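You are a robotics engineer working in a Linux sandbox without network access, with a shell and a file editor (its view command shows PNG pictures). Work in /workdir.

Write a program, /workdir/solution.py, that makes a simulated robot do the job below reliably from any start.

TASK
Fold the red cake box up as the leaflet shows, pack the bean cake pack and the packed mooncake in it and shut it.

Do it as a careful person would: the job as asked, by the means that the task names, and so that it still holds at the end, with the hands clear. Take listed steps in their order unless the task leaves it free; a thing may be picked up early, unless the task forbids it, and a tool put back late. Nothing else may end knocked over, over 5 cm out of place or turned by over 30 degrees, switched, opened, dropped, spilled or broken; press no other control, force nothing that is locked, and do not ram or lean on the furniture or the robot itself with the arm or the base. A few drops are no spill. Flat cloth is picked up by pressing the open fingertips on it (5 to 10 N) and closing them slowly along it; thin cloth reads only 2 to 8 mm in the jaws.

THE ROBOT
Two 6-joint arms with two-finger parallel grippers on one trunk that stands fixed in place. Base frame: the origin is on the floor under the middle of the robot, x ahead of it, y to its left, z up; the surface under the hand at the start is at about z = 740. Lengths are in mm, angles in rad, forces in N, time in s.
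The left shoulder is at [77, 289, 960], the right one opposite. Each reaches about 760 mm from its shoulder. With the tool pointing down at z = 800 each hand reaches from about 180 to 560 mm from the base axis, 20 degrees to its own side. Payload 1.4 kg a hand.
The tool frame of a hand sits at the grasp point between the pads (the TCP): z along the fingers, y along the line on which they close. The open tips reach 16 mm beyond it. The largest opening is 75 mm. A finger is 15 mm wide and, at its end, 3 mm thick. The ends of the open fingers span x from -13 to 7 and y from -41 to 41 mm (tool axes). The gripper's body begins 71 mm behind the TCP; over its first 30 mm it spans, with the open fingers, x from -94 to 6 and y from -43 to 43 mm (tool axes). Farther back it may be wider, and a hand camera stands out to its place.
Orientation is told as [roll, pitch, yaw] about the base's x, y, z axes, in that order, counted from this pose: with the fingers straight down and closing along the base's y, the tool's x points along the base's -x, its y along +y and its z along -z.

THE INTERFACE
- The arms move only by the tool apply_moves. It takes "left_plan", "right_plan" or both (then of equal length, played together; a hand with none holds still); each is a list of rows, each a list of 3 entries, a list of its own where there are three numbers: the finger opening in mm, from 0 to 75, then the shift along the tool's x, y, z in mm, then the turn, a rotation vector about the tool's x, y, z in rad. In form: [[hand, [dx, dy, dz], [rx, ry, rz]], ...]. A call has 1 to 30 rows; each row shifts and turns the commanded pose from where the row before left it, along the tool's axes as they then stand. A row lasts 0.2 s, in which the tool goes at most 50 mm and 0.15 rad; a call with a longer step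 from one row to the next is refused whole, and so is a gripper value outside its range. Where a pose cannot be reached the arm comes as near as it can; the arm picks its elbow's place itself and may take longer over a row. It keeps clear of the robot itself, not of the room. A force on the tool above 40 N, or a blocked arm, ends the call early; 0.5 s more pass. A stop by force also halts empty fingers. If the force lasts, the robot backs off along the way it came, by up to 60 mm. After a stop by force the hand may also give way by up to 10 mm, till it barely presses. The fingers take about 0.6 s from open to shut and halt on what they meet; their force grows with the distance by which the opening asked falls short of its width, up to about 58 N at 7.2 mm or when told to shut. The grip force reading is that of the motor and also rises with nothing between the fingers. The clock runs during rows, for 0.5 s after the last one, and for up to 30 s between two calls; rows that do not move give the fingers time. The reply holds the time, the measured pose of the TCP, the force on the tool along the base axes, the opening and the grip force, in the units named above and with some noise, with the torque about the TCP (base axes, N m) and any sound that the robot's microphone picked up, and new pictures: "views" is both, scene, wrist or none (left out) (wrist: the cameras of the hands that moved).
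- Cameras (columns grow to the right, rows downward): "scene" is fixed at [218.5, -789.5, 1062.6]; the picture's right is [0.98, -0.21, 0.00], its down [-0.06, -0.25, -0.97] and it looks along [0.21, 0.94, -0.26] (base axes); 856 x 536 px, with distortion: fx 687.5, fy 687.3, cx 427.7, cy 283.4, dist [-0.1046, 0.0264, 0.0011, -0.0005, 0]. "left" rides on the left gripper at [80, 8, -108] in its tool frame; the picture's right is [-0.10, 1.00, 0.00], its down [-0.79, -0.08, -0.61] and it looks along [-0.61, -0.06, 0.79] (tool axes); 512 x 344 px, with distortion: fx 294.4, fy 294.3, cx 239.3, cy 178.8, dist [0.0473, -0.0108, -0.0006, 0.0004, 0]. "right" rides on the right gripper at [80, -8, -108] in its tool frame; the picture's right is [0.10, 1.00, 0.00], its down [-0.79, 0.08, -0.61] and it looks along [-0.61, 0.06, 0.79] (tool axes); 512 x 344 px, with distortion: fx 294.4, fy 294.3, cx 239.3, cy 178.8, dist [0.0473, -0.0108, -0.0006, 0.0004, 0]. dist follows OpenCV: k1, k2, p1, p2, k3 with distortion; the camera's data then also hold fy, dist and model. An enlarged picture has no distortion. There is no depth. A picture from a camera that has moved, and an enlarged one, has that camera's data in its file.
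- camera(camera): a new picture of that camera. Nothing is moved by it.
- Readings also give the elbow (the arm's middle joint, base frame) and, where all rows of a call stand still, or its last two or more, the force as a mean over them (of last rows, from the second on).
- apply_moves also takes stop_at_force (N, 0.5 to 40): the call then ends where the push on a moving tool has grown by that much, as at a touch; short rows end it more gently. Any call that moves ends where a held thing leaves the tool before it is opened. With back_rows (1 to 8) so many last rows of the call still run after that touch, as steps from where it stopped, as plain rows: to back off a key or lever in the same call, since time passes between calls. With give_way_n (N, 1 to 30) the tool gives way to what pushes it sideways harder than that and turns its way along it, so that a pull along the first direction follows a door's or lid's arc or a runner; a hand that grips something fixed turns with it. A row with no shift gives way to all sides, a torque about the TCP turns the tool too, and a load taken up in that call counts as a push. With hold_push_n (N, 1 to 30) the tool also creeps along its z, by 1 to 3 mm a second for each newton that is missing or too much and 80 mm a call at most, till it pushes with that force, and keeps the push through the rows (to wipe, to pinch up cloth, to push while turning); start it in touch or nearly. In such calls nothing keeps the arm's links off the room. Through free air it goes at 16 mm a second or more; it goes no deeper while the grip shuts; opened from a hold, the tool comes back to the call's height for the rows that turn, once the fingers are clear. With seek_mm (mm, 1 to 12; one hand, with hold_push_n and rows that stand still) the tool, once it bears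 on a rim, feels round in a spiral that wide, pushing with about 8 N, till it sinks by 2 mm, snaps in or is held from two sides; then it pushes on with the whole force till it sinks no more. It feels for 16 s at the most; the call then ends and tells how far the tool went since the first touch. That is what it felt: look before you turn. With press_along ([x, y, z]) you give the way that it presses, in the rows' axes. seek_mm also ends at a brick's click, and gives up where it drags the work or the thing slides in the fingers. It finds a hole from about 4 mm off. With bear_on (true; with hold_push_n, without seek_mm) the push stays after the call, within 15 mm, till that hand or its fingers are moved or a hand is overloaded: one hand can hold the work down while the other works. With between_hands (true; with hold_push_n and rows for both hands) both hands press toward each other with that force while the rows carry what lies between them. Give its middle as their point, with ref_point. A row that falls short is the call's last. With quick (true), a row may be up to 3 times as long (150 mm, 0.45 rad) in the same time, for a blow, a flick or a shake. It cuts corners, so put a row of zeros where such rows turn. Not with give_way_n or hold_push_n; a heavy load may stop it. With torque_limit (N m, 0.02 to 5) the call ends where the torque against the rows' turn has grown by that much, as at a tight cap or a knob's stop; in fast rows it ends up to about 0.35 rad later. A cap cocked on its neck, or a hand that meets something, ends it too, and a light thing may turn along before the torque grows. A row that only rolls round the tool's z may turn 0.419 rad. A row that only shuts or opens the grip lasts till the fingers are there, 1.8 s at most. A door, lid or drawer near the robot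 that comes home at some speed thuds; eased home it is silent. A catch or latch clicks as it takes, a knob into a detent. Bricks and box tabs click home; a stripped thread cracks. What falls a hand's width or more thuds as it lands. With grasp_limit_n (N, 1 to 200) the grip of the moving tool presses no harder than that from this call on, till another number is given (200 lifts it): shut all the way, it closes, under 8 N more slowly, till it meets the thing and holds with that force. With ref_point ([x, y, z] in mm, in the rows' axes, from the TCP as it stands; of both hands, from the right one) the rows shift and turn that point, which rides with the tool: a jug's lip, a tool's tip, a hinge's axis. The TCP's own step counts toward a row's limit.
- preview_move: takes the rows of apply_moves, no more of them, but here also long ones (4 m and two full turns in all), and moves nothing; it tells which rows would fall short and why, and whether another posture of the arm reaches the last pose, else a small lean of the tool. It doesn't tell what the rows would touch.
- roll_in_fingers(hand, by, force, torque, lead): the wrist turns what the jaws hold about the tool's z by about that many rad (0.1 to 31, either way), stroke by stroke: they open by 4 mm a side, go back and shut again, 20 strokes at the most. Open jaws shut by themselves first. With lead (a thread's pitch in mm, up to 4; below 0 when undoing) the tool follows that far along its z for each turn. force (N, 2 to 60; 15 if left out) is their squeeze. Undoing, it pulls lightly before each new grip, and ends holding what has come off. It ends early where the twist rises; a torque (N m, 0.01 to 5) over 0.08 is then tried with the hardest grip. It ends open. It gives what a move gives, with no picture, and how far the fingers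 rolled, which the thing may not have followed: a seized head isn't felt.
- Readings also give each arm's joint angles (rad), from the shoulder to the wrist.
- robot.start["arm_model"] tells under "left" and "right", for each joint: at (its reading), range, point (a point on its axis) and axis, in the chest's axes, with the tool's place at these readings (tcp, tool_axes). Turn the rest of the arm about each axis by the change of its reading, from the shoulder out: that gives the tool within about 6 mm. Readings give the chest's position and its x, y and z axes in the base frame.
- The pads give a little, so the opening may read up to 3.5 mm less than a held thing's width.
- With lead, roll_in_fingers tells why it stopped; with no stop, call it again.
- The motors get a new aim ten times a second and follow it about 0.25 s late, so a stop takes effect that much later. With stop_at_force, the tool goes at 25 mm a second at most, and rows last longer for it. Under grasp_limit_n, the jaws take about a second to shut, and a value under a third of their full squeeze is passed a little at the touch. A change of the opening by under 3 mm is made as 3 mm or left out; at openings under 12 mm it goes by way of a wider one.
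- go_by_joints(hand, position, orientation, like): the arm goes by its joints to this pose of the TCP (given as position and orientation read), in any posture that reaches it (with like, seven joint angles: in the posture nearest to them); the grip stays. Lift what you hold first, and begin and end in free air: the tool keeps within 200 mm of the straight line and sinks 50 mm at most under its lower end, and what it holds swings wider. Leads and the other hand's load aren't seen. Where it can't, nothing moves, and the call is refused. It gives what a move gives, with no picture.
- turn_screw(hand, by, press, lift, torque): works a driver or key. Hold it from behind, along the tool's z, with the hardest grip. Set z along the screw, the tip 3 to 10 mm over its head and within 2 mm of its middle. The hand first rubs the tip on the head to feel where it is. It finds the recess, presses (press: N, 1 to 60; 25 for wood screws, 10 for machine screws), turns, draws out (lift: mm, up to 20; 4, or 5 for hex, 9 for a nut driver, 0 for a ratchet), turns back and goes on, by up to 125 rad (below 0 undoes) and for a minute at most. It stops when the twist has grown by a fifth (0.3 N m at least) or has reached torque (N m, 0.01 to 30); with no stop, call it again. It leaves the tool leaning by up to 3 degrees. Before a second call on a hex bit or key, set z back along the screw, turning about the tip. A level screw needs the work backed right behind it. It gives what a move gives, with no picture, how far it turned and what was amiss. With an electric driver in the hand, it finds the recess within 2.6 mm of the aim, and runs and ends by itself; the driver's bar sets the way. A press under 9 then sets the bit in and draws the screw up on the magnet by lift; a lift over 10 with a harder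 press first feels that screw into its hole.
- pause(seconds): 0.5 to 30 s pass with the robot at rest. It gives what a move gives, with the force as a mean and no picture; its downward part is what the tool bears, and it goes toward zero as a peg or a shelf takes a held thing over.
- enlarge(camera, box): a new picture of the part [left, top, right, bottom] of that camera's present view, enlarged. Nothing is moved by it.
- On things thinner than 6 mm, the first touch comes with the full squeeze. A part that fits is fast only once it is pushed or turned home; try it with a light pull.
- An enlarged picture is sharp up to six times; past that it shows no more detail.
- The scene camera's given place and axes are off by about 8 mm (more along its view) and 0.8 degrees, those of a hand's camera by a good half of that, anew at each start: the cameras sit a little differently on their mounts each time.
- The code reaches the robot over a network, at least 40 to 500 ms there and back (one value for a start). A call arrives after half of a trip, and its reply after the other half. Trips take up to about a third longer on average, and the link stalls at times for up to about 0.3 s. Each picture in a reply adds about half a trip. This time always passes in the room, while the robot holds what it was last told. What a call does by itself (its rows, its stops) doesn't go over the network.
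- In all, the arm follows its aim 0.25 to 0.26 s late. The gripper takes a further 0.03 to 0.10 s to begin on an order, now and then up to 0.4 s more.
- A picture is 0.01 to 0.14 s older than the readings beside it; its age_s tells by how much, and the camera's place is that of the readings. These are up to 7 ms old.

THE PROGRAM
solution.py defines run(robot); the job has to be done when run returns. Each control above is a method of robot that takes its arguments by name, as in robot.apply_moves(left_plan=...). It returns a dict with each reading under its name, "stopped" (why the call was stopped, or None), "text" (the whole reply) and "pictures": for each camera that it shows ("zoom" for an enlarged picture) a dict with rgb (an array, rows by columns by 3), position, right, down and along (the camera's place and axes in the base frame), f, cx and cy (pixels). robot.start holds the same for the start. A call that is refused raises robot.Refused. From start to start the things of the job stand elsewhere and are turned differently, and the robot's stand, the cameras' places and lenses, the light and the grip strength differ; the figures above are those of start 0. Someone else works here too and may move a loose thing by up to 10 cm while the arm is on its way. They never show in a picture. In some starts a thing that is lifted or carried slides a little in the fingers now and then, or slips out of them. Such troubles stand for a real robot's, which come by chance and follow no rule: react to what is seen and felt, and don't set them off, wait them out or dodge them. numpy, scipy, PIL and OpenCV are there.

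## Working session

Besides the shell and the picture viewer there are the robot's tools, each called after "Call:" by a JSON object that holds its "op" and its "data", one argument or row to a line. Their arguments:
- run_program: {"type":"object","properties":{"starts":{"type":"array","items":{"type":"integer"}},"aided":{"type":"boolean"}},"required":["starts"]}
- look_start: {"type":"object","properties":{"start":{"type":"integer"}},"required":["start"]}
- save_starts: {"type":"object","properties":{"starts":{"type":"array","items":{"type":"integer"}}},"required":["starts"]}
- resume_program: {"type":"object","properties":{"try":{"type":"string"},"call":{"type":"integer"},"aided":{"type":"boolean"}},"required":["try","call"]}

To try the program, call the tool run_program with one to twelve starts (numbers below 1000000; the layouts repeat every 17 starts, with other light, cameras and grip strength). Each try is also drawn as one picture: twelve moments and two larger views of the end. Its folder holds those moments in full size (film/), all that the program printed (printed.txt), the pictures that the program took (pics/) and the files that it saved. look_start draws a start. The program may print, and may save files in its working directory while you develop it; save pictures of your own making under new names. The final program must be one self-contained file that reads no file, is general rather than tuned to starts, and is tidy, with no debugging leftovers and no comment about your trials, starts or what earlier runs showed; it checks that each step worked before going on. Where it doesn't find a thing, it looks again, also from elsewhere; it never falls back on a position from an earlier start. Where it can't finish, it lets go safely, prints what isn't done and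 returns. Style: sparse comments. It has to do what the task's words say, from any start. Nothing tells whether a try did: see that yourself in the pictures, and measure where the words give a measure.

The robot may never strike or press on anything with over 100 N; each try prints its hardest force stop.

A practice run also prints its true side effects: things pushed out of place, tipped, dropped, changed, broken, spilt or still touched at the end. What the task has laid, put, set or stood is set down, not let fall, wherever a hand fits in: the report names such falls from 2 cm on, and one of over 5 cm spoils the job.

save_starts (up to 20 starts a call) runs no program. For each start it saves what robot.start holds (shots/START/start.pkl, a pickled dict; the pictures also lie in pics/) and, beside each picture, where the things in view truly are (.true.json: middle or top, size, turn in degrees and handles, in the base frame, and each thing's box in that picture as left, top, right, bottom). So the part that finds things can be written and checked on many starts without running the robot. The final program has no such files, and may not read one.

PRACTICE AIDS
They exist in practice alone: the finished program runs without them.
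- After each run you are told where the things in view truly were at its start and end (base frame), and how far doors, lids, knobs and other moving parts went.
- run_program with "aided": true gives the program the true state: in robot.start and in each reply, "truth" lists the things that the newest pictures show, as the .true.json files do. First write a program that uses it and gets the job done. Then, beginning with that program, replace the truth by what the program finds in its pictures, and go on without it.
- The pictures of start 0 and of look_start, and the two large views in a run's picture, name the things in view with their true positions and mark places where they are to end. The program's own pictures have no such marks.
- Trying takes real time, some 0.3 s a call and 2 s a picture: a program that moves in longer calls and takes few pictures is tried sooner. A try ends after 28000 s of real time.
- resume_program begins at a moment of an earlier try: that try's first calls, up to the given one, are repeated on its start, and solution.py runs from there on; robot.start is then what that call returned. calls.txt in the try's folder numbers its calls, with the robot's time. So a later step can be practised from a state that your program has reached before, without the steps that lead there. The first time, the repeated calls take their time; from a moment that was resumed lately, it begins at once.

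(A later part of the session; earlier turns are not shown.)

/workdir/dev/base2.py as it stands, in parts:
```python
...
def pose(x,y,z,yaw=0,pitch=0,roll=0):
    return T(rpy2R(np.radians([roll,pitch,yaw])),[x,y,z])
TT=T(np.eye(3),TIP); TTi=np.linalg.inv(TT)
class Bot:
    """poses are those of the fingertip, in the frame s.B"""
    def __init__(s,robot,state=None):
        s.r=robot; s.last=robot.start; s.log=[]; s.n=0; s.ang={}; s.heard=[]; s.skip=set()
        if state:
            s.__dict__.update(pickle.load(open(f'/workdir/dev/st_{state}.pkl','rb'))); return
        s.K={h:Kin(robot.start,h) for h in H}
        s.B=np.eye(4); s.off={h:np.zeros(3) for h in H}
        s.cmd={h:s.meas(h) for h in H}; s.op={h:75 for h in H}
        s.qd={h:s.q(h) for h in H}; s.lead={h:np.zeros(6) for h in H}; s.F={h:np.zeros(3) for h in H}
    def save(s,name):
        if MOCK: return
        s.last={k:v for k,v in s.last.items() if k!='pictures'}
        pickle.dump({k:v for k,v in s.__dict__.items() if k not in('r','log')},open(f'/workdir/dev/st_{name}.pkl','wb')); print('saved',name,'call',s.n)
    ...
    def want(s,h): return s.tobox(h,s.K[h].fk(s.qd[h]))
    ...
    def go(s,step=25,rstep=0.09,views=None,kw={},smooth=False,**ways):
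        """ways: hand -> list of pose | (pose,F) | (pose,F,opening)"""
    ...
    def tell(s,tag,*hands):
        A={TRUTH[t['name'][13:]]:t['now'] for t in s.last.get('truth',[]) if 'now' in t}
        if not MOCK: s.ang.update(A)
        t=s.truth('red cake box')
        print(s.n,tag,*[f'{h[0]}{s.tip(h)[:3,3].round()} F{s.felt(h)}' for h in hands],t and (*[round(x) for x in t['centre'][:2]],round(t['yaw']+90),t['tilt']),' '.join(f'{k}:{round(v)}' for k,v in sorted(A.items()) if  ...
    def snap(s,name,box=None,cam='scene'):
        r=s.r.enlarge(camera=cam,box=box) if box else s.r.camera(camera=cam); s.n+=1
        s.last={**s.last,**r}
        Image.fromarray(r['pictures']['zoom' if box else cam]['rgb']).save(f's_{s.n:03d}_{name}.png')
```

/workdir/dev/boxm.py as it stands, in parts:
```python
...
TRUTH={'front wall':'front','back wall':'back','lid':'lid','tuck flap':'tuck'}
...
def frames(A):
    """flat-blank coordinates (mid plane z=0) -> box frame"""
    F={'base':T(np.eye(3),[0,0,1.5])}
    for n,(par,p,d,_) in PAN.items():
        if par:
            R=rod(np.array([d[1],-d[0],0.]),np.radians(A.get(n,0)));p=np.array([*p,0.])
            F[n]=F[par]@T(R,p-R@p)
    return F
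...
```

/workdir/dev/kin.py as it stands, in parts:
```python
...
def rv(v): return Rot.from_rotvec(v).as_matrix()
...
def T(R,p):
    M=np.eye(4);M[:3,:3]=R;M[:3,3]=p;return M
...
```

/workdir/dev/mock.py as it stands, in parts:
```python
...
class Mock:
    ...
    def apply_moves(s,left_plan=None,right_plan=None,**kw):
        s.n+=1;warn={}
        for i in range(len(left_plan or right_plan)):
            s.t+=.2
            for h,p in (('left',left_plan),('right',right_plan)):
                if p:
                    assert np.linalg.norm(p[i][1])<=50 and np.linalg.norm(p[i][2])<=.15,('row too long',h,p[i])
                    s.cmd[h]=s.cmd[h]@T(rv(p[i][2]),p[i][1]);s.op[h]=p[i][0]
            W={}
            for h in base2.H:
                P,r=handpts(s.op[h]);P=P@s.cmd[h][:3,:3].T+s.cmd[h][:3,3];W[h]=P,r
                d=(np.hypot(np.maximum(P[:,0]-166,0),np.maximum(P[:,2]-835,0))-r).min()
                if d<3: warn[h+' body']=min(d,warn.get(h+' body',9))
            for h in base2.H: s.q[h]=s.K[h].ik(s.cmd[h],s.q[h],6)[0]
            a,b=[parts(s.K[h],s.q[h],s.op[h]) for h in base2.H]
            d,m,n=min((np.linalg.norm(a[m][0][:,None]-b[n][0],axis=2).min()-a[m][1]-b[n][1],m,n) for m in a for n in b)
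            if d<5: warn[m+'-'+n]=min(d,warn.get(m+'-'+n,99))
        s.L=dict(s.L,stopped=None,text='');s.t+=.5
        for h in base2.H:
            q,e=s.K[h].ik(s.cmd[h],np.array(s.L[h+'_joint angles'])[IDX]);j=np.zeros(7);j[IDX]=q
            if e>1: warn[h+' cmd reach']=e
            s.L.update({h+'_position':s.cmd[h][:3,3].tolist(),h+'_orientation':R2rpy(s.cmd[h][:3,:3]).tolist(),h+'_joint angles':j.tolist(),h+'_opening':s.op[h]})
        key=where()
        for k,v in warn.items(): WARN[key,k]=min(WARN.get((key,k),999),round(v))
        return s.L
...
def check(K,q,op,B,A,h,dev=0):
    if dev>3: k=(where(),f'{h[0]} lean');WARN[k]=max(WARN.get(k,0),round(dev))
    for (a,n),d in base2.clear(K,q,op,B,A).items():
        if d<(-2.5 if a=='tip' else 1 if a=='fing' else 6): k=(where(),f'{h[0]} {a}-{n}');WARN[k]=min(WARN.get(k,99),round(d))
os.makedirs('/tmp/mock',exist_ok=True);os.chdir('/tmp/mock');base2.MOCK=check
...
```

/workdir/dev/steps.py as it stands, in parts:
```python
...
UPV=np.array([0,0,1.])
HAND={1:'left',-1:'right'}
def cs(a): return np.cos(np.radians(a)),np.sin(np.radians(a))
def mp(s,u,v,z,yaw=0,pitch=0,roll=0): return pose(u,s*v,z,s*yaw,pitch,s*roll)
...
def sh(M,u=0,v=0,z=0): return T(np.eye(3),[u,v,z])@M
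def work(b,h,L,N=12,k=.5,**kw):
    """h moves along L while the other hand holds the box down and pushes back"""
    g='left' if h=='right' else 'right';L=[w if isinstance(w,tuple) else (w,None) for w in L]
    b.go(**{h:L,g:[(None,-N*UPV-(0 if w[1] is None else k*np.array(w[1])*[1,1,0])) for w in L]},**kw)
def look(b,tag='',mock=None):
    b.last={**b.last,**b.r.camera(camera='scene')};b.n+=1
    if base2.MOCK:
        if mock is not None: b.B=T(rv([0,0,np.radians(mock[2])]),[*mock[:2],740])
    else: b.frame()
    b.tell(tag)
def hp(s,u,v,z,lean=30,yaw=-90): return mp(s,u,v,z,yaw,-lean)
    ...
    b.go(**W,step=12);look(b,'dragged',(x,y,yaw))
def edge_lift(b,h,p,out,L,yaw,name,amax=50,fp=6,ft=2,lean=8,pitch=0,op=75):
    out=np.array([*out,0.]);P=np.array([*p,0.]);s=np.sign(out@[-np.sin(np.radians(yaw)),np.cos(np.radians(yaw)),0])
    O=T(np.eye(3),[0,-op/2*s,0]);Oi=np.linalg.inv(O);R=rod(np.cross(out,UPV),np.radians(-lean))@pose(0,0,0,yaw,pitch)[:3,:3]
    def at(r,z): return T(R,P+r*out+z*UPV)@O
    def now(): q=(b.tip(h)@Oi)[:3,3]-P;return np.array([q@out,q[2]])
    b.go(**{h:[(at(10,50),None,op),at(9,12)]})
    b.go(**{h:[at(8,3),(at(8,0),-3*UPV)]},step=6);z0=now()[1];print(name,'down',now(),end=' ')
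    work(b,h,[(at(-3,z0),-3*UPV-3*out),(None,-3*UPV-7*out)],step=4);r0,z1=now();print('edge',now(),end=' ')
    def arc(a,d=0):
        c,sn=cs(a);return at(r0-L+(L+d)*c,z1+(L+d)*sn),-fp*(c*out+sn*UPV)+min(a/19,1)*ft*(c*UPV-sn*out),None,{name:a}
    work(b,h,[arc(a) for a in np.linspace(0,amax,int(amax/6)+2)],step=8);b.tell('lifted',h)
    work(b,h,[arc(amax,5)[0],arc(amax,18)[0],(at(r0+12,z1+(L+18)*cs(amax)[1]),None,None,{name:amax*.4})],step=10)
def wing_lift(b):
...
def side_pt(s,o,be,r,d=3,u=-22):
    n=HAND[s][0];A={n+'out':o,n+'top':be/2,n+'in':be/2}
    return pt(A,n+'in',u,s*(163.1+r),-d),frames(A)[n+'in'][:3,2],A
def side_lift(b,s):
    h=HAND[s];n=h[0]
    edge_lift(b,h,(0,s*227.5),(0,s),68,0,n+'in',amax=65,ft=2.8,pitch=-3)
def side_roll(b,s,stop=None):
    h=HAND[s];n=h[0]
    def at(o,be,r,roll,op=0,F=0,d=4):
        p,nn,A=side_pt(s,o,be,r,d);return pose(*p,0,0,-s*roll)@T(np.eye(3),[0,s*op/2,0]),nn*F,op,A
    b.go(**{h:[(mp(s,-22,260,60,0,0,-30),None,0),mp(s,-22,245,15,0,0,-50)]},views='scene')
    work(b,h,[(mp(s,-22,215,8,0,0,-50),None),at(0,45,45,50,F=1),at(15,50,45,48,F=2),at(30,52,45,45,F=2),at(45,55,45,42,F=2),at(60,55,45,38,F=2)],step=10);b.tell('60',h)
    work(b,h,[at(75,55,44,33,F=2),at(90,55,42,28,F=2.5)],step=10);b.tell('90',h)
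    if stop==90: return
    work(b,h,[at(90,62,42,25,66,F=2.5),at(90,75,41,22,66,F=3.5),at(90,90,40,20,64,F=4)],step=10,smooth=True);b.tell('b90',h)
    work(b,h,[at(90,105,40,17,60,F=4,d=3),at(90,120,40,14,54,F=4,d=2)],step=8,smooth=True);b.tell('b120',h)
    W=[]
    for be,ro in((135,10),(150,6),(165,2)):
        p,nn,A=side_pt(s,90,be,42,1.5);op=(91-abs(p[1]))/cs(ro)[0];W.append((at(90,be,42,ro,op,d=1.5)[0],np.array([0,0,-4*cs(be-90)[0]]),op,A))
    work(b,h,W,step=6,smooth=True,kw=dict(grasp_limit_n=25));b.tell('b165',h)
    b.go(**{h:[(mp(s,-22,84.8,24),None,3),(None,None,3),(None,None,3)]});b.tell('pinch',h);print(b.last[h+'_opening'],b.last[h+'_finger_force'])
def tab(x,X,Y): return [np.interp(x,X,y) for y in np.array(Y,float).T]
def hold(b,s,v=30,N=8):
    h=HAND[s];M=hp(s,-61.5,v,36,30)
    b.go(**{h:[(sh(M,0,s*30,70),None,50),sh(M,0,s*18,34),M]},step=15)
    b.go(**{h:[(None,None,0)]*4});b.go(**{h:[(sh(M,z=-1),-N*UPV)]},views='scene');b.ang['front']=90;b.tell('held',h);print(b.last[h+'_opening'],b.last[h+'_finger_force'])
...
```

Call:
{"op": "resume_program", "data": {
  "try": "041_start1",
  "call": 28,
  "aided": true
}}

```text
start 1: the program ran to its end; ended at 199 s after 52 calls; force stops 0; side effects: gift front is still touched; picture: runs/051_start1/film.png
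truly, at the start (base frame, mm): red cake box middle [379.0, 122.0, 741.0], turned -80.0 degrees; bean cake pack middle [292.0, -196.0, 750.0], turned 46.0 degrees; red cake box inside top [383.0, 123.0, 743.0], turned -80.0 degrees; packed mooncake middle [425.0, -250.0, 751.0], turned -151.0 degrees; red cake box left outer wall middle [359.0, 243.0, 741.0], turned to 0.0 degrees (shut 90.0, open 0.0); red cake box front wall middle [286.0, 106.0, 741.0], turned to 0.0 degrees (shut 90.0, open 0.0); red cake box left front ear middle [268.0, 217.0, 741.0], turned to -0.0 degrees (shut 90.0, open 0.0); red cake box left wall top middle [353.0, 280.0, 741.0], turned to 0.0 degrees (shut 90.0, open 0.0); red cake box back wall middle [474.0, 138.0, 741.0], turned to -0.0 degrees (shut 90.0, open 0.0); red cake box left back ear middle [453.0, 249.0, 741.0], turned to 0.0 degrees (shut 90.0, open 0.0); red cake box left inner wall middle [347.0, 316.0, 741.0], turned to 0.0 degrees (shut 90.0, open 0.0); red cake box right outer wall middle [400.0, 1.0, 741.0], turned to 0.0 degrees (shut 90.0, open 0.0); red cake box right front ear middle [305.0, -5.0, 741.0], turned to -0.0 degrees (shut 90.0, open 0.0); red cake box right back ear middle [491.0, 27.0, 741.0], turned to 0.0 degrees (shut 90.0, open 0.0); red cake box right wall top middle [406.0, -36.0, 741.0], turned to 0.0 degrees (shut 90.0, open 0.0); red cake box left lid wing middle [550.0, 255.0, 741.0], turned to 0.0 degrees (shut 90.0, open 0.0)
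truly, at the end (base frame, mm): red cake box middle [392.0, 118.0, 742.0], turned -98.0 degrees; bean cake pack middle [292.0, -196.0, 750.0], turned 46.0 degrees; red cake box inside top [396.0, 118.0, 743.0], turned -98.0 degrees; packed mooncake middle [425.0, -250.0, 751.0], turned -151.0 degrees; red cake box front wall middle [330.0, 128.0, 775.0], turned to 87.6 degrees (shut 90.0, open 0.0); red cake box left front ear middle [341.0, 239.0, 774.0], turned to -10.2 degrees (shut 90.0, open 0.0); red cake box right lid wing middle [447.0, 7.0, 870.0], turned to 1.4 degrees (shut 90.0, open 0.0); red cake box left outer wall middle [410.0, 240.0, 742.0], turned to 0.4 degrees (shut 90.0, open 0.0); red cake box right front ear middle [344.0, 36.0, 775.0], turned to 82.3 degrees (shut 90.0, open 0.0); red cake box back wall middle [454.0, 109.0, 776.0], turned to 88.0 degrees (shut 90.0, open 0.0); red cake box left wall top middle [415.0, 277.0, 742.0], turned to 0.3 degrees (shut 90.0, open 0.0); red cake box left back ear middle [479.0, 218.0, 774.0], turned to -18.3 degrees (shut 90.0, open 0.0); red cake box right back ear middle [414.0, 28.0, 775.0], turned to 88.1 degrees (shut 90.0, open 0.0); red cake box lid middle [462.0, 108.0, 869.0], turned to -4.3 degrees (shut 90.0, open 0.0); red cake box left lid wing middle [467.0, 209.0, 871.0], turned to 21.8 degrees (shut 90.0, open 0.0); red cake box right inner wall middle [364.0, -76.0, 743.0], turned to -0.0 degrees (shut 90.0, open 0.0)
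truly, parts that move: red cake box left outer wall turns from 90 (shut) to 0 (open) degrees: 0 at the start, -0.1 to 0.4 on the way, 0.4 at the end; red cake box front wall turns from 90 (shut) to 0 (open) degrees: 0 at the start, 0 to 146.5 on the way, 87.6 at the end; red cake box left front ear turns from 90 (shut) to 0 (open) degrees: -0 at the start, -26.5 to -0 on the way, -10.2 at the end; red cake box left wall top turns from 90 (shut) to 0 (open) degrees: 0 at the start, 0 to 0.3 on the way, 0.3 at the end; red cake box back wall turns from 90 (shut) to 0 (open) degrees: -0 at the start, -0 to 150.9 on the way, 88 at the end; red cake box left back ear turns from 90 (shut) to 0 (open) degrees: 0 at the start, -35.7 to 1.4 on the way, -18.3 at the end; red cake box left inner wall turns from 90 (shut) to 0 (open) degrees: 0 at the start, 0 to 0.2 on the way, 0.2 at the end; red cake box right outer wall turns from 90 (shut) to 0 (open) degrees: 0 at the start, 0 to 4.4 on the way, 0.3 at the end
ng:27 rfe:-10
48 r100 l[-2. 56. 73.] F[-1.6  0.3 -1.4] (392, 119, -9, 0) back:135 front:84 lfe:-10 lwing:27 rfe:-10
49 r55 l[17. 48. 49.] F[-0.2  0.7 -6. ] (392, 119, -9, 0) back:138 front:84 lbe:-4 lfe:-10 lid:-3 lwing:27 rbe:-4 rfe:-10
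50 6 l[13. 48. 48.] F[-3.1 -0.7 -9.9] (392, 119, -9, 0) back:140 front:84 lbe:-7 lfe:-10 lid:-3 lwing:27 rbe:-7 rfe:-10
51 9 l[11. 48. 45.] F[ -4.4  -0.1 -10.9] (392, 119, -9, 0) back:143 front:84 lbe:-13 lfe:-10 lid:-3 lwing:27 rbe:-13 rfe:-10
52 12 l[ 9. 49. 43.] F[ -5.4   0.1 -13.1] (392, 119, -9, 0) back:145 front:84 lbe:-18 lfe:-10 lid:-3 lwing:27 rbe:-18 rfe:-10
53 14 l[ 7. 49. 41.] F[ -6.1   0.1 -15.2] (392, 119, -9, 0) back:147 front:84 lbe:-24 lfe:-10 lid:-3 lwing:27 rbe:-24 rfe:-10
54 16 l[ 7. 49. 38.] F[ -6.6   0.3 -16.8] (392, 119, -9, 0) back:149 front:82 lbe:-29 lfe:-10 lid:-4 lwing:26 rbe:-29 rfe:-10
55 18 l[ 5. 49. 37.] F[ -7.4   0.4 -18.4] (392, 119, -9, 0) back:151 front:81 lbe:-35 lfe:-10 lid:-5 lwing:24 rbe:-35 rfe:-10
57 rest l[114. 172. 153.] F[0.6 0.1 1.1] (391, 119, -8, 0) back:87 front:79 lbe:-19 lid:-6 lwing:22 rbe:-19 rfe:-10
58 back (391, 119, -8, 0) back:87 front:79 lbe:-19 lid:-6 lwing:22 rbe:-19 rfe:-10
saved c6 call 58
62 held l[-63.  31.  34.] F[  0.4  -0.6 -11.3] (392, 119, -8, 0) back:84 front:88 lbe:-19 lfe:-10 lid:-6 rbe:-19 rfe:-10
2.0 55.9
63 held (392, 119, -8, 0) back:84 front:88 lbe:-19 lfe:-10 lid:-6 rbe:-19 rfe:-10
65 rbe 90 r[ 21. -89.  27.] F[ 0.4  2.7 -1.2] (392, 119, -8, 0) back:79 front:88 lbe:-19 lfe:-10 lid:-6 rbe:88 rfe:-10
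66 rbe r[ 52. -42.  29.] F[ 1.7  0.8 -0.9] (392, 119, -8, 0) back:75 front:88 lbe:-19 lfe:-10 lid:-6 rbe:172 rfe:-10
67 rest r[  41. -148.   83.] F[-1.5 -2.8  2.3] (392, 119, -8, 0) back:74 front:88 lbe:-19 lfe:-10 lid:-6 rbe:88 rfe:-10
68 be (392, 119, -8, 0) back:74 front:88 lbe:-19 lfe:-10 lid:-6 rbe:88 rfe:-10
71 rfe 90 r[-18. -89.  26.] F[ 0.   1.3 -0.6] (392, 119, -8, 0) back:74 front:88 lbe:-18 lfe:-10 rbe:88 rfe:89
72 rfe r[-50. -42.  23.] F[-1.2  2.6 -3.1] (392, 119, -8, 0) back:74 front:88 lbe:-18 lfe:-10 rbe:88 rfe:161
73 rest r[ -36. -146.   84.] F[-0.7 -0.4  0.9] (392, 118, -8, 0) back:74 front:88 lbe:-18 lfe:-10 rbe:88 rfe:82
74 fe (392, 118, -8, 0) back:74 front:88 lbe:-18 lfe:-10 rbe:88 rfe:82
saved c7 call 75
78 nudge r[  56. -112.  137.] F[-0.1  2.7 -1.6] (392, 118, -8, 2) back:92 front:90 lfe:-10 lwing:22 rbe:88 rfe:82 rwing:8
80 nudged (392, 118, -8, 0) back:88 front:88 lbe:-18 lfe:-10 lid:-4 lwing:22 rbe:88 rfe:82
saved c8 call 80
```

```bash
cd /workdir
python3 - <<'E'
s=open('dev/steps.py').read()
i=s.index('def side_lift');j=s.index('def tab(')
s=s[:i]+'''def side_lift(b,s):
    h=HAND[s];n=h[0]
    edge_lift(b,h,(-22,s*227.5),(0,s),68,0,n+'in',amax=65,ft=2.8,pitch=-3,N=8)
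def side_roll(b,s,stop=None,u=-25,pi=-18):
    h=HAND[s];n=h[0]
    def at(o,be,r,roll,op=0,F=0,d=4):
        p,nn,A=side_pt(s,o,be,r,d,u);return T(rv([np.radians(-s*roll),0,0])@pose(0,0,0,0,pi)[:3,:3],p)@T(np.eye(3),[0,s*op/2,0]),nn*F,op,A
    b.go(**{h:[(mp(s,u,260,60,0,0,-30),None,0),mp(s,u,245,15,0,0,-50)]},views='scene')
    work(b,h,[(mp(s,u,215,8,0,0,-50),None),at(0,45,45,50,F=1),at(15,50,45,48,F=2),at(30,52,45,45,F=2),at(45,55,45,42,F=2),at(60,55,45,38,F=2)],N=8,step=10);b.tell('60',h)
    work(b,h,[at(75,55,44,33,F=2),at(90,55,42,28,F=2.5)],N=8,step=10);b.tell('90',h);b.snap('90')
    if stop==90: return
    work(b,h,[at(90,62,42,25,66,F=2.5),at(90,75,41,22,66,F=3.5),at(90,90,40,20,64,F=4)],N=8,step=10,smooth=True);b.tell('b90',h)
    work(b,h,[at(90,105,40,17,60,F=4,d=3),at(90,120,40,14,54,F=4,d=2)],N=8,step=8,smooth=True);b.tell('b120',h);b.snap('b120')
    W=[]
    for be,ro in((135,10),(150,6),(165,2)):
        p,nn,A=side_pt(s,90,be,42,1.5);op=(91-abs(p[1]))/cs(ro)[0];W.append((at(90,be,42,ro,op,d=1.5)[0],np.array([0,0,-4*cs(be-90)[0]]),op,A))
    work(b,h,W,N=8,step=6,smooth=True,kw=dict(grasp_limit_n=25));b.tell('b165',h);b.snap('b165')
    b.go(**{h:[(mp(s,u,84.8,24,0,pi),None,3),(None,None,3),(None,None,3)]});b.tell('pinch',h);print(b.last[h+'_opening'],b.last[h+'_finger_force']);b.snap('pinch')
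'''+s[j:]
s=s.replace("lean=8,pitch=0,op=75):","lean=8,pitch=0,op=75,N=12):")
s=s.replace("-3*UPV-7*out)],step=4)","-3*UPV-7*out)],N,step=4)").replace("int(amax/6)+2)],step=8)","int(amax/6)+2)],N,step=8)").replace("{name:amax*.4})],step=10)","{name:amax*.4})],N,step=10)")
open('dev/steps.py','w').write(s)
E
cat > solution.py <<'E'
import sys; sys.path.insert(0,'/workdir/dev')
from steps import *
def run(robot):
    b=Bot(robot,'c8')
    b.go(right=[pose(20,-220,110,0,0,20)])
    side_lift(b,-1);look(b,'lifted');b.save('c9')
    side_roll(b,-1)
    b.go(right=[(None,None,40)]*4);look(b,'open');b.snap('open');b.save('c10')
E
python3 dev/mock.py 1 c8
```

```text
!! run:6 side_l:119 edge_l:37 work:12 | l fing-front -1
!! run:6 side_l:119 edge_l:40 work:12 | r body-rwing 4, l fing-front -1
!! run:6 side_l:119 edge_l:41 work:12 | r body-rwing 6, l fing-front -1
!! run:7 side_r:125 work:12 | r fing-rin 0, l fing-front -1
!! run:7 side_r:126 work:12 | l fing-front -1
!! run:7 side_r:128 work:12 | l fing-front -1
!! run:7 side_r:129 work:12 | l fing-front -1
!! run:7 side_r:133 work:12 | r fing-rfe 0, l fing-front -1
!! run:7 side_r:134 | r fing-rfe -1, r fing-rout 0, r fing-rtop -1, r fing-rin -1
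calls 14 time 28
```

```bash
cd /workdir; sed -i "s/edge_lift(b,h,(-22,s\*227.5),(0,s),68,0,n+'in',amax=65,ft=2.8,pitch=-3,N=8)/edge_lift(b,h,(-35,s*227.5),(0,s),68,0,n+'in',amax=65,ft=2.8,pitch=-6,N=8)/" dev/steps.py; sed -i "s/if d<(-2.5 if a=='tip'/if (a,n)!=('fing','front') and d<(-2.5 if a=='tip'/" dev/mock.py; python3 dev/mock.py 1 c8
```

```text
!! run:7 side_r:125 work:12 | r fing-rin 0
!! run:7 side_r:133 work:12 | r fing-rfe 0
!! run:7 side_r:134 | r fing-rfe -1, r fing-rout 0, r fing-rtop -1, r fing-rin -1
calls 14 time 28
```

Call:
{"op": "resume_program", "data": {
  "try": "051_start1",
  "call": 80,
  "aided": true
}}

```text
start 1: the program crashed; ended at 233 s after 19 calls; force stops 0; side effects: gift front is still touched; gift right inner is still touched; picture: runs/052_start1/film.png
truly, at the start (base frame, mm): red cake box middle [379.0, 122.0, 741.0], turned -80.0 degrees; bean cake pack middle [292.0, -196.0, 750.0], turned 46.0 degrees; red cake box inside top [383.0, 123.0, 743.0], turned -80.0 degrees; packed mooncake middle [425.0, -250.0, 751.0], turned -151.0 degrees; red cake box left outer wall middle [359.0, 243.0, 741.0], turned to 0.0 degrees (shut 90.0, open 0.0); red cake box front wall middle [286.0, 106.0, 741.0], turned to 0.0 degrees (shut 90.0, open 0.0); red cake box left front ear middle [268.0, 217.0, 741.0], turned to -0.0 degrees (shut 90.0, open 0.0); red cake box left wall top middle [353.0, 280.0, 741.0], turned to 0.0 degrees (shut 90.0, open 0.0); red cake box back wall middle [474.0, 138.0, 741.0], turned to -0.0 degrees (shut 90.0, open 0.0); red cake box left back ear middle [453.0, 249.0, 741.0], turned to 0.0 degrees (shut 90.0, open 0.0); red cake box left inner wall middle [347.0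, 316.0, 741.0], turned to 0.0 degrees (shut 90.0, open 0.0); red cake box right outer wall middle [400.0, 1.0, 741.0], turned to 0.0 degrees (shut 90.0, open 0.0); red cake box right front ear middle [305.0, -5.0, 741.0], turned to -0.0 degrees (shut 90.0, open 0.0); red cake box right back ear middle [491.0, 27.0, 741.0], turned to 0.0 degrees (shut 90.0, open 0.0); red cake box right wall top middle [406.0, -36.0, 741.0], turned to 0.0 degrees (shut 90.0, open 0.0); red cake box left lid wing middle [550.0, 255.0, 741.0], turned to 0.0 degrees (shut 90.0, open 0.0)
truly, at the end (base frame, mm): red cake box middle [393.0, 119.0, 742.0], turned -98.0 degrees; bean cake pack middle [292.0, -196.0, 750.0], turned 46.0 degrees; red cake box inside top [397.0, 118.0, 743.0], turned -98.0 degrees; packed mooncake middle [425.0, -250.0, 751.0], turned -151.0 degrees; red cake box right front ear middle [347.0, 39.0, 775.0], turned to 89.5 degrees (shut 90.0, open 0.0); red cake box right outer wall middle [381.0, 31.0, 776.0], turned to 89.4 degrees (shut 90.0, open 0.0); red cake box right inner wall middle [384.0, 47.0, 784.0], turned to 120.7 degrees (shut 90.0, open 0.0); red cake box right wall top middle [382.0, 33.0, 812.0], turned to 38.3 degrees (shut 90.0, open 0.0); red cake box front wall middle [331.0, 127.0, 775.0], turned to 87.6 degrees (shut 90.0, open 0.0); red cake box left front ear middle [341.0, 239.0, 774.0], turned to -10.2 degrees (shut 90.0, open 0.0); red cake box left outer wall middle [410.0, 240.0, 742.0], turned to 0.3 degrees (shut 90.0, open 0.0); red cake box back wall middle [455.0, 111.0, 776.0], turned to 89.3 degrees (shut 90.0, open 0.0); red cake box right lid wing middle [446.0, 8.0, 870.0], turned to 1.4 degrees (shut 90.0, open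 0.0); red cake box left wall top middle [415.0, 277.0, 742.0], turned to 0.3 degrees (shut 90.0, open 0.0); red cake box lid middle [460.0, 110.0, 869.0], turned to -4.6 degrees (shut 90.0, open 0.0); red cake box left back ear middle [478.0, 220.0, 774.0], turned to -18.3 degrees (shut 90.0, open 0.0)
truly, parts that move: red cake box left outer wall turns from 90 (shut) to 0 (open) degrees: 0 at the start, 0 to 0.4 on the way, 0.3 at the end; red cake box front wall turns from 90 (shut) to 0 (open) degrees: 0 at the start, 0 to 146.5 on the way, 87.6 at the end; red cake box left front ear turns from 90 (shut) to 0 (open) degrees: -0 at the start, -26.5 to -0 on the way, -10.2 at the end; red cake box left wall top turns from 90 (shut) to 0 (open) degrees: 0 at the start, 0 to 0.3 on the way, 0.3 at the end; red cake box back wall turns from 90 (shut) to 0 (open) degrees: -0 at the start, -0 to 150.9 on the way, 89.3 at the end; red cake box left back ear turns from 90 (shut) to 0 (open) degrees: 0 at the start, -35.7 to 1.4 on the way, -18.3 at the end; red cake box left inner wall turns from 90 (shut) to 0 (open) degrees: 0 at the start, 0 to 0.2 on the way, 0.2 at the end; red cake box right outer wall turns from 90 (shut) to 0 (open) degrees: 0 at the start, 0 to 90.5 on the way, 89.4 at the end
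rin down [10.2  1.8] edge [-7.3  3.2] 85 lifted r[ -31. -137.   69.] F[-0.7  3.9 -2. ] (392, 119, -8, 0) back:88 front:88 lbe:-18 lfe:-10 rbe:88 rfe:82 rin:52 rtop:20
87 lifted (392, 119, -8, 0) back:88 front:88 lbe:-18 lfe:-10 rbe:88 rfe:82 rin:23 rtop:6
saved c9 call 87
89 60 r[ -24. -104.  113.] F[ 0.2  2.6 -2.8] (392, 119, -8, 0) back:88 front:88 lfe:-10 lid:-4 rbe:88 rfe:86 rin:42 rout:60 rtop:16
90 90 r[-24. -48. 106.] F[ 0.3  1.6 -3.9] (392, 119, -8, 0) back:88 front:88 lfe:-10 lid:-4 rbe:90 rfe:90 rin:45 rout:90 rtop:17
92 b90 r[-26. -76.  61.] F[-0.5 -1.3 -1.8] (392, 119, -8, 0) back:88 front:88 lfe:-10 lid:-4 rbe:88 rfe:88 rin:101 rout:78 rtop:19
93 b120 r[-25. -72.  57.] F[ 1.3 -0.2 -9. ] (392, 119, -8, 0) back:89 front:88 lfe:-10 lid:-4 rbe:96 rfe:89 rin:109 rout:82 rtop:16
95 b165 r[-24. -70.  34.] F[ 0.7 -0.6 -3.9] (392, 118, -8, 0) back:89 front:88 lbe:-18 lfe:-10 lid:-5 rbe:90 rfe:90 rin:134 rout:90
97 pinch r[-24. -74.  33.] F[ 0.7 -1.  -2.5] (393, 119, -8, 0) back:89 front:88 lbe:-18 lfe:-10 lid:-5 lwing:22 rfe:90 rin:130 rout:90
16.0 18.2
Traceback (most recent call last):
  File "solution.py", line 8, in run
    b.go(right=[(None,None,40)]*4);look(b,'open');b.snap('open');b.save('c10')
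    ~~~~^^^^^^^^^^^^^^^^^^^^^^^^^^
  File "/workdir/dev/base2.py", line 90, in go
    return s.run(paths,views,**kw)
           ~~~~~^^^^^^^^^^^^^^^^^^
  File "/workdir/dev/base2.py", line 65, in run
    if bad: raise Short(bad)
            ^^^^^^^^^^^^^^^^
base2.Short: ["right hand out of reach, approached as far as the arm can: row 1 (row 1: the arm can't take that pose from this posture; short by 0.0 mm and 0.07 rad)"]
```

```bash
cd /workdir; cat > /tmp/crop.py <<'E'
import sys,glob
from PIL import Image
d=sorted(glob.glob('/workdir/runs/*'))[-1] if sys.argv[1]=='last' else sys.argv[1]
fs=sorted(glob.glob(d+'/'+sys.argv[2]));box=eval(sys.argv[3]);k=float(sys.argv[4]);nc=int(sys.argv[5])
ims=[Image.open(f).crop(box) for f in fs];ims=[i.resize((int(i.width*k),int(i.height*k)),Image.LANCZOS) for i in ims]
w,h=ims[0].size;S=Image.new('RGB',(w*nc,h*((len(ims)+nc-1)//nc)))
for i,m in enumerate(ims): S.paste(m,(i%nc*w,i//nc*h))
S.save('/tmp/a.png');print([f.split('/')[-1] for f in fs])
E
cp /tmp/crop.py dev/crop.py; python3 dev/crop.py last 's_*.png' '(340,170,620,430)' 1.6 2; grep -n "click\|sound" runs/052*/calls.txt | head
```

```text
['s_091_90.png', 's_094_b120.png', 's_096_b165.png', 's_098_pinch.png']
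```

View /tmp/a.png

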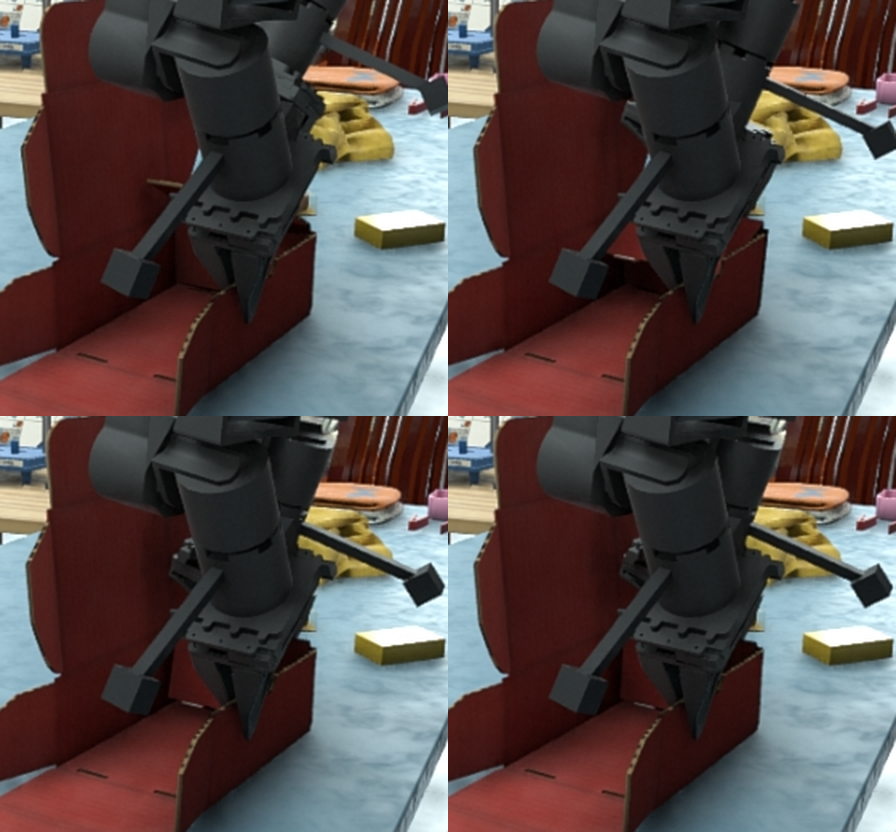

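```bash
cd /workdir; tail -8 runs/052*/calls.txt | cut -c1-400; sed -i "s/if d<5: warn/if d<int(os.environ.get('D',5)): warn/" dev/mock.py; D=40 python3 dev/mock.py 1 c8
```

```text
92 224.7 s apply_moves
93 226.1 s apply_moves
94 226.3 s camera
95 228.8 s apply_moves
96 228.9 s camera
97 230.5 s apply_moves
98 230.6 s camera
99 232.8 s apply_moves!! run:7 side_r:125 work:12 | r fing-rin 0
!! run:7 side_r:133 work:12 | r fing-rfe 0, body-body 29, j5-j5 21
!! run:7 side_r:134 | r fing-rfe -1, r fing-rout 0, r fing-rtop -1, r fing-rin -1, j5-j5 18
!! run:8 | j5-j5 18
calls 14 time 28
```

```bash
cd /workdir; sed -i "s/os.environ.get('D',5)/os.environ.get('D',30)/" dev/mock.py; python3 - <<'E'
s=open('dev/steps.py').read()
s=s.replace("def hold(b,s,v=30,N=8):\n    h=HAND[s];M=hp(s,-61.5,v,36,30)","def hold(b,s,v=46,N=8):\n    h=HAND[s];M=hp(s,-61.5,v,38,35)")
s=s.replace(";b.snap('90')","").replace(";b.snap('b120')","").replace(";b.snap('b165')","").replace(";b.snap('pinch')","")
open('dev/steps.py','w').write(s)
s=open('dev/base2.py').read()
s=s.replace("A={TRUTH[t['name'][13:]]:t['now'] for t in s.last.get('truth',[]) if 'now' in t}","A={TRUTH[t['name'][13:]]:t['now'] for t in s.last.get('truth',[]) if 'now' in t};A={k:v for k,v in A.items() if s.show is None or k in s.show or s.ang.update({k:v})}")
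s=s.replace('class Bot:\n','class Bot:\n    show=None\n')
open('dev/base2.py','w').write(s)
E
cat > solution.py <<'E'
import sys; sys.path.insert(0,'/workdir/dev')
from steps import *
def run(robot):
    b=Bot(robot,'c9');b.show='rin rtop rout back'.split()
    b.go(left=[(None,None,30)]*3+[sh(b.want('left'),0,20,40)]);hold(b,1)
    side_roll(b,-1)
    b.go(right=[(None,None,0)]*5,kw=dict(grasp_limit_n=200),views='both');b.tell('hard','right');print(b.last['right_opening'],b.last['right_finger_force']);b.save('c10')
    b.go(right=[(None,-10*UPV),(None,-20*UPV)],views='both');b.tell('down','right');print(b.last['right_opening'],b.last['right_finger_force'])
    b.go(right=[(None,None)]+[(None,None,40)]*4,views='both');b.tell('open');b.snap('open',cam='right');b.save('c11')
E
python3 dev/mock.py 1 c9
```

```text
!! run:6 side_r:125 work:12 | r fing-rin 0
!! run:6 side_r:133 work:12 | r fing-rfe 0
!! run:6 side_r:134 | r fing-rfe -1, r fing-rout 0, r fing-rtop -1, r fing-rin -1
!! run:7 | r fing-rfe -1, r fing-rout -1, r fing-rtop -1, r fing-rin -1
!! run:8 | r fing-rfe -1, r fing-rout -1, r fing-rtop -1, r fing-rin -1, body-j5 19
!! run:9 | r fing-rfe -1, r fing-rout -1, r fing-rtop -1, r fing-rin -1, body-j5 19
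calls 14 time 29
```

Call:
{"op": "resume_program", "data": {
  "try": "052_start1",
  "call": 87,
  "aided": true
}}

```text
start 1: the program ran to its end; ended at 246 s after 15 calls; force stops 0; side effects: gift front is still touched; gift right inner is still touched; picture: runs/053_start1/film.png
truly, at the start (base frame, mm): red cake box middle [379.0, 122.0, 741.0], turned -80.0 degrees; bean cake pack middle [292.0, -196.0, 750.0], turned 46.0 degrees; red cake box inside top [383.0, 123.0, 743.0], turned -80.0 degrees; packed mooncake middle [425.0, -250.0, 751.0], turned -151.0 degrees; red cake box left outer wall middle [359.0, 243.0, 741.0], turned to 0.0 degrees (shut 90.0, open 0.0); red cake box front wall middle [286.0, 106.0, 741.0], turned to 0.0 degrees (shut 90.0, open 0.0); red cake box left front ear middle [268.0, 217.0, 741.0], turned to -0.0 degrees (shut 90.0, open 0.0); red cake box left wall top middle [353.0, 280.0, 741.0], turned to 0.0 degrees (shut 90.0, open 0.0); red cake box back wall middle [474.0, 138.0, 741.0], turned to -0.0 degrees (shut 90.0, open 0.0); red cake box left back ear middle [453.0, 249.0, 741.0], turned to 0.0 degrees (shut 90.0, open 0.0); red cake box left inner wall middle [347.0, 316.0, 741.0], turned to 0.0 degrees (shut 90.0, open 0.0); red cake box right outer wall middle [400.0, 1.0, 741.0], turned to 0.0 degrees (shut 90.0, open 0.0); red cake box right front ear middle [305.0, -5.0, 741.0], turned to -0.0 degrees (shut 90.0, open 0.0); red cake box right back ear middle [491.0, 27.0, 741.0], turned to 0.0 degrees (shut 90.0, open 0.0); red cake box right wall top middle [406.0, -36.0, 741.0], turned to 0.0 degrees (shut 90.0, open 0.0); red cake box left lid wing middle [550.0, 255.0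, 741.0], turned to 0.0 degrees (shut 90.0, open 0.0)
truly, at the end (base frame, mm): red cake box middle [395.0, 119.0, 742.0], turned -97.0 degrees; bean cake pack middle [292.0, -196.0, 750.0], turned 46.0 degrees; red cake box inside top [399.0, 119.0, 743.0], turned -97.0 degrees; packed mooncake middle [425.0, -250.0, 751.0], turned -151.0 degrees; red cake box right front ear middle [350.0, 39.0, 775.0], turned to 89.5 degrees (shut 90.0, open 0.0); red cake box right outer wall middle [385.0, 31.0, 776.0], turned to 89.2 degrees (shut 90.0, open 0.0); red cake box right inner wall middle [387.0, 47.0, 783.0], turned to 114.4 degrees (shut 90.0, open 0.0); red cake box right wall top middle [385.0, 33.0, 812.0], turned to 46.6 degrees (shut 90.0, open 0.0); red cake box left front ear middle [342.0, 239.0, 774.0], turned to -10.2 degrees (shut 90.0, open 0.0); red cake box right back ear middle [418.0, 31.0, 774.0], turned to 89.5 degrees (shut 90.0, open 0.0); red cake box front wall middle [333.0, 127.0, 775.0], turned to 87.4 degrees (shut 90.0, open 0.0); red cake box left outer wall middle [410.0, 241.0, 742.0], turned to 0.2 degrees (shut 90.0, open 0.0); red cake box back wall middle [456.0, 112.0, 776.0], turned to 90.7 degrees (shut 90.0, open 0.0); red cake box right lid wing middle [447.0, 10.0, 870.0], turned to 1.4 degrees (shut 90.0, open 0.0); red cake box left wall top middle [415.0, 278.0, 742.0], turned to 0.3 degrees (shut 90.0, open 0.0); red cake box left back ear middle [478.0, 221.0, 774.0], turned to -18.3 degrees (shut 90.0, open 0.0)
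truly, parts that move: red cake box left outer wall turns from 90 (shut) to 0 (open) degrees: 0 at the start, 0 to 0.4 on the way, 0.2 at the end; red cake box front wall turns from 90 (shut) to 0 (open) degrees: 0 at the start, 0 to 87.7 on the way, 87.4 at the end; red cake box left front ear turns from 90 (shut) to 0 (open) degrees: -0 at the start, -10.2 to -0 on the way, -10.2 at the end; red cake box left wall top turns from 90 (shut) to 0 (open) degrees: 0 at the start, 0 to 0.3 on the way, 0.3 at the end; red cake box back wall turns from 90 (shut) to 0 (open) degrees: -0 at the start, -0 to 90.8 on the way, 90.7 at the end; red cake box left back ear turns from 90 (shut) to 0 (open) degrees: 0 at the start, -18.3 to 0 on the way, -18.3 at the end; red cake box left inner wall turns from 90 (shut) to 0 (open) degrees: 0 at the start, 0 to 0.2 on the way, 0.2 at the end; red cake box right outer wall turns from 90 (shut) to 0 (open) degrees: 0 at the start, 0 to 90.5 on the way, 89.2 at the end
91 held l[-63.  48.  36.] F[  0.3  -1.5 -11.2] (393, 119, -8, 0) back:86 rin:23 rtop:6
2.0 56.4
93 60 r[ -24. -106.  112.] F[ 0.4  3.8 -3.8] (393, 118, -8, 0) back:86 rin:42 rout:58 rtop:16
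94 90 r[-25. -49. 106.] F[ 0.6  2.4 -4.7] (393, 118, -8, 0) back:86 rin:44 rout:90 rtop:17
95 b90 r[-25. -77.  64.] F[ 0.   0.5 -5. ] (393, 118, -8, 0) back:86 rin:100 rout:76 rtop:19
96 b120 r[-23. -66.  57.] F[ 1.2 -1.  -8.8] (393, 118, -8, 0) back:89 rin:103 rout:86 rtop:17
97 b165 r[-24. -69.  35.] F[ 0.5 -0.9 -3.2] (394, 119, -8, 0) back:91 rin:135 rout:90 rtop:25
98 pinch r[-21. -73.  34.] F[ 0.7 -0.7 -3.8] (394, 119, -8, 0) back:91 rin:130 rout:90 rtop:40
16.0 16.9
99 hard r[-20. -75.  33.] F[ 0.3 -0.4 -3.6] (395, 120, -7, 0) back:91 rin:123 rout:90 rtop:57
8.5 56.5
saved c10 call 99
100 down r[-24. -78.  28.] F[  0.1  -0.1 -22.4] (395, 120, -7, 0) back:91 rin:122 rout:90 rtop:58
8.5 56.6
101 open (395, 120, -7, 0) back:91 rin:114 rout:89 rtop:47
saved c11 call 102
```

```bash
cd /workdir
python3 - <<'E'
s=open('dev/steps.py').read()
i=s.index('def side_roll');j=s.index('def tab(')
s=s[:i]+'''def side_roll(b,s,u=-22,pi=-18):
    h=HAND[s];n=h[0];g=HAND[-s]
    def at(o,t,i,r,roll,op=0,F=0,G=0,d=3):
        A={n+'out':o,n+'top':t,n+'in':i};f=frames(A)[n+'in'];p=pt(A,n+'in',u,s*(163.1+r),-(d if op==0 else 2))
        return T(rv([np.radians(-s*roll),0,0])@pose(0,0,0,0,pi)[:3,:3],p)@T(np.eye(3),[0,s*(op/2+min(op,1.5)),0]),f[:3,2]*F+f[:3,1]*s*G,op,A
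    def W(L,tag,**k): work(b,h,L,N=8,k=.8,**k);b.tell(tag,h)
    b.go(**{h:[(mp(s,u,260,60,0,0,-30),None,0),mp(s,u,245,15,0,0,-50)]},views='scene')
    W([(mp(s,u,205,7,0,0,-50),None),at(0,12,30,30,52,F=1),at(15,15,38,30,50,F=2),at(30,16,40,30,47,F=2),at(45,16,40,30,44,F=2),at(60,16,40,29,40,F=2)],'60',step=10)
    W([at(75,16,40,28,35,F=2),at(90,17,42,27,30,F=3,G=1.5)],'90',step=10)
    W([at(90,20,45,26,28,20,F=5,G=3),at(90,30,45,26,26,40,F=6.5,G=3.5)],'t30',step=5,smooth=True)
    W([at(90,45,45,26,22,40,F=6.5,G=3.5),at(90,60,45,26,19,40,F=6.5,G=3.5)],'t60',step=5,smooth=True)
    W([at(90,75,45,27,16,38,F=6.5,G=3.5),at(90,90,45,28,13,36,F=6.5,G=3.5)],'t90',step=5,smooth=True)
    W([at(90,90,55,34,10,32,F=6,G=5),at(90,90,65,40,6,28,F=5,G=5),at(90,90,75,45,2,22,F=2,G=5)],'i75',step=5,smooth=True)
    b.go(**{h:[(mp(s,u,84.8,24,0,pi),None,0)]+[(None,None,0)]*4},views='both');b.tell('pinch',h);print(b.last[h+'_opening'],b.last[h+'_finger_force'])
'''+s[j:]
open('dev/steps.py','w').write(s)
E
cat > solution.py <<'E'
import sys; sys.path.insert(0,'/workdir/dev')
from steps import *
def run(robot):
    b=Bot(robot,'c9');b.show='rin rtop rout back'.split()
    b.go(left=[(None,None,30)]*3+[sh(b.want('left'),0,20,40)]);hold(b,1);b.save('c9b')
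    side_roll(b,-1);b.save('c10')
    b.go(right=[(None,None,40)]*4+[sh(b.want('right'),0,0,70)],views='both');b.tell('open');b.snap('open',cam='right');b.save('c11')
E
python3 dev/mock.py 1 c9
```

```text
!! run:6 side_r:127 W:125 work:12 | r fing-rin -1
!! run:6 side_r:132 W:125 work:12 | r fing-rfe -1
!! run:6 side_r:133 | r fing-rfe -1, r fing-rout -1, r fing-rtop -1, r fing-rin -1
calls 13 time 26
```

Call:
{"op": "resume_program", "data": {
  "try": "052_start1",
  "call": 87,
  "aided": true
}}

```text
start 1: the program ran to its end; ended at 241 s after 14 calls; force stops 0; side effects: gift front is still touched; picture: runs/054_start1/film.png
truly, at the start (base frame, mm): red cake box middle [379.0, 122.0, 741.0], turned -80.0 degrees; bean cake pack middle [292.0, -196.0, 750.0], turned 46.0 degrees; red cake box inside top [383.0, 123.0, 743.0], turned -80.0 degrees; packed mooncake middle [425.0, -250.0, 751.0], turned -151.0 degrees; red cake box left outer wall middle [359.0, 243.0, 741.0], turned to 0.0 degrees (shut 90.0, open 0.0); red cake box front wall middle [286.0, 106.0, 741.0], turned to 0.0 degrees (shut 90.0, open 0.0); red cake box left front ear middle [268.0, 217.0, 741.0], turned to -0.0 degrees (shut 90.0, open 0.0); red cake box left wall top middle [353.0, 280.0, 741.0], turned to 0.0 degrees (shut 90.0, open 0.0); red cake box back wall middle [474.0, 138.0, 741.0], turned to -0.0 degrees (shut 90.0, open 0.0); red cake box left back ear middle [453.0, 249.0, 741.0], turned to 0.0 degrees (shut 90.0, open 0.0); red cake box left inner wall middle [347.0, 316.0, 741.0], turned to 0.0 degrees (shut 90.0, open 0.0); red cake box right outer wall middle [400.0, 1.0, 741.0], turned to 0.0 degrees (shut 90.0, open 0.0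); red cake box right front ear middle [305.0, -5.0, 741.0], turned to -0.0 degrees (shut 90.0, open 0.0); red cake box right back ear middle [491.0, 27.0, 741.0], turned to 0.0 degrees (shut 90.0, open 0.0); red cake box right wall top middle [406.0, -36.0, 741.0], turned to 0.0 degrees (shut 90.0, open 0.0); red cake box left lid wing middle [550.0, 255.0, 741.0], turned to 0.0 degrees (shut 90.0, open 0.0)
truly, at the end (base frame, mm): red cake box middle [395.0, 119.0, 742.0], turned -97.0 degrees; bean cake pack middle [292.0, -196.0, 750.0], turned 46.0 degrees; red cake box inside top [399.0, 119.0, 743.0], turned -97.0 degrees; packed mooncake middle [425.0, -250.0, 751.0], turned -151.0 degrees; red cake box right wall top middle [385.0, 35.0, 811.0], turned to 69.4 degrees (shut 90.0, open 0.0); red cake box left front ear middle [342.0, 239.0, 774.0], turned to -10.2 degrees (shut 90.0, open 0.0); red cake box front wall middle [333.0, 127.0, 775.0], turned to 87.1 degrees (shut 90.0, open 0.0); red cake box right front ear middle [349.0, 39.0, 776.0], turned to 89.6 degrees (shut 90.0, open 0.0); red cake box right inner wall middle [385.0, 39.0, 778.0], turned to 109.3 degrees (shut 90.0, open 0.0); red cake box right outer wall middle [384.0, 31.0, 776.0], turned to 89.9 degrees (shut 90.0, open 0.0); red cake box right back ear middle [420.0, 30.0, 776.0], turned to 89.6 degrees (shut 90.0, open 0.0); red cake box right lid wing middle [457.0, 8.0, 869.0], turned to 1.4 degrees (shut 90.0, open 0.0); red cake box left outer wall middle [411.0, 241.0, 742.0], turned to 0.1 degrees (shut 90.0, open 0.0); red cake box left wall top middle [415.0, 278.0, 742.0], turned to 0.3 degrees (shut 90.0, open 0.0); red cake box lid middle [470.0, 110.0, 869.0], turned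 to -4.9 degrees (shut 90.0, open 0.0); red cake box back wall middle [459.0, 111.0, 776.0], turned to 86.1 degrees (shut 90.0, open 0.0)
truly, parts that move: red cake box left outer wall turns from 90 (shut) to 0 (open) degrees: 0 at the start, 0 to 0.3 on the way, 0.1 at the end; red cake box front wall turns from 90 (shut) to 0 (open) degrees: 0 at the start, 0 to 87.6 on the way, 87.1 at the end; red cake box left front ear turns from 90 (shut) to 0 (open) degrees: -0 at the start, -10.2 to -0 on the way, -10.2 at the end; red cake box left wall top turns from 90 (shut) to 0 (open) degrees: 0 at the start, 0 to 0.3 on the way, 0.3 at the end; red cake box back wall turns from 90 (shut) to 0 (open) degrees: -0 at the start, -0 to 87.8 on the way, 86.1 at the end; red cake box left back ear turns from 90 (shut) to 0 (open) degrees: 0 at the start, -18.3 to 0 on the way, -18.3 at the end; red cake box left inner wall turns from 90 (shut) to 0 (open) degrees: 0 at the start, 0 to 0.2 on the way, 0.2 at the end; red cake box right outer wall turns from 90 (shut) to 0 (open) degrees: 0 at the start, 0 to 90.4 on the way, 89.9 at the end
91 held l[-63.  48.  36.] F[  0.3  -1.5 -11.5] (394, 119, -8, 0) back:86 rin:23 rtop:6
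2.0 56.1
saved c9b call 91
93 60 r[ -21. -114.   97.] F[ 0.4  4.2 -3.1] (394, 119, -8, 0) back:86 rin:32 rout:63 rtop:12
94 90 r[-24. -71.  92.] F[ 1.4  7.4 -7.3] (394, 119, -8, 0) back:86 rin:39 rout:90 rtop:21
95 t30 r[-22. -69.  81.] F[ 0.9  4.1 -7.4] (394, 119, -8, 0) back:86 rin:59 rout:90 rtop:28
96 t60 r[-24. -74.  56.] F[-0.5 -0.6 -4.5] (394, 119, -8, 0) back:86 rin:61 rout:87 rtop:76
97 t90 r[-24. -82.  40.] F[ 0.  -2.5 -6.8] (394, 119, -8, 0) back:86 rin:65 rout:89 rtop:97
98 i75 r[-26. -70.  29.] F[ 1.4 -2.2 -6.2] (394, 118, -8, 0) back:86 rin:66 rout:89 rtop:96
99 pinch r[-22. -75.  32.] F[ 1.3 -1.1 -2.2] (396, 119, -7, 0) back:86 rin:109 rout:90 rtop:71
8.5 56.1
saved c10 call 99
100 open (395, 119, -7, 0) back:86 rin:109 rout:90 rtop:69
saved c11 call 101
```

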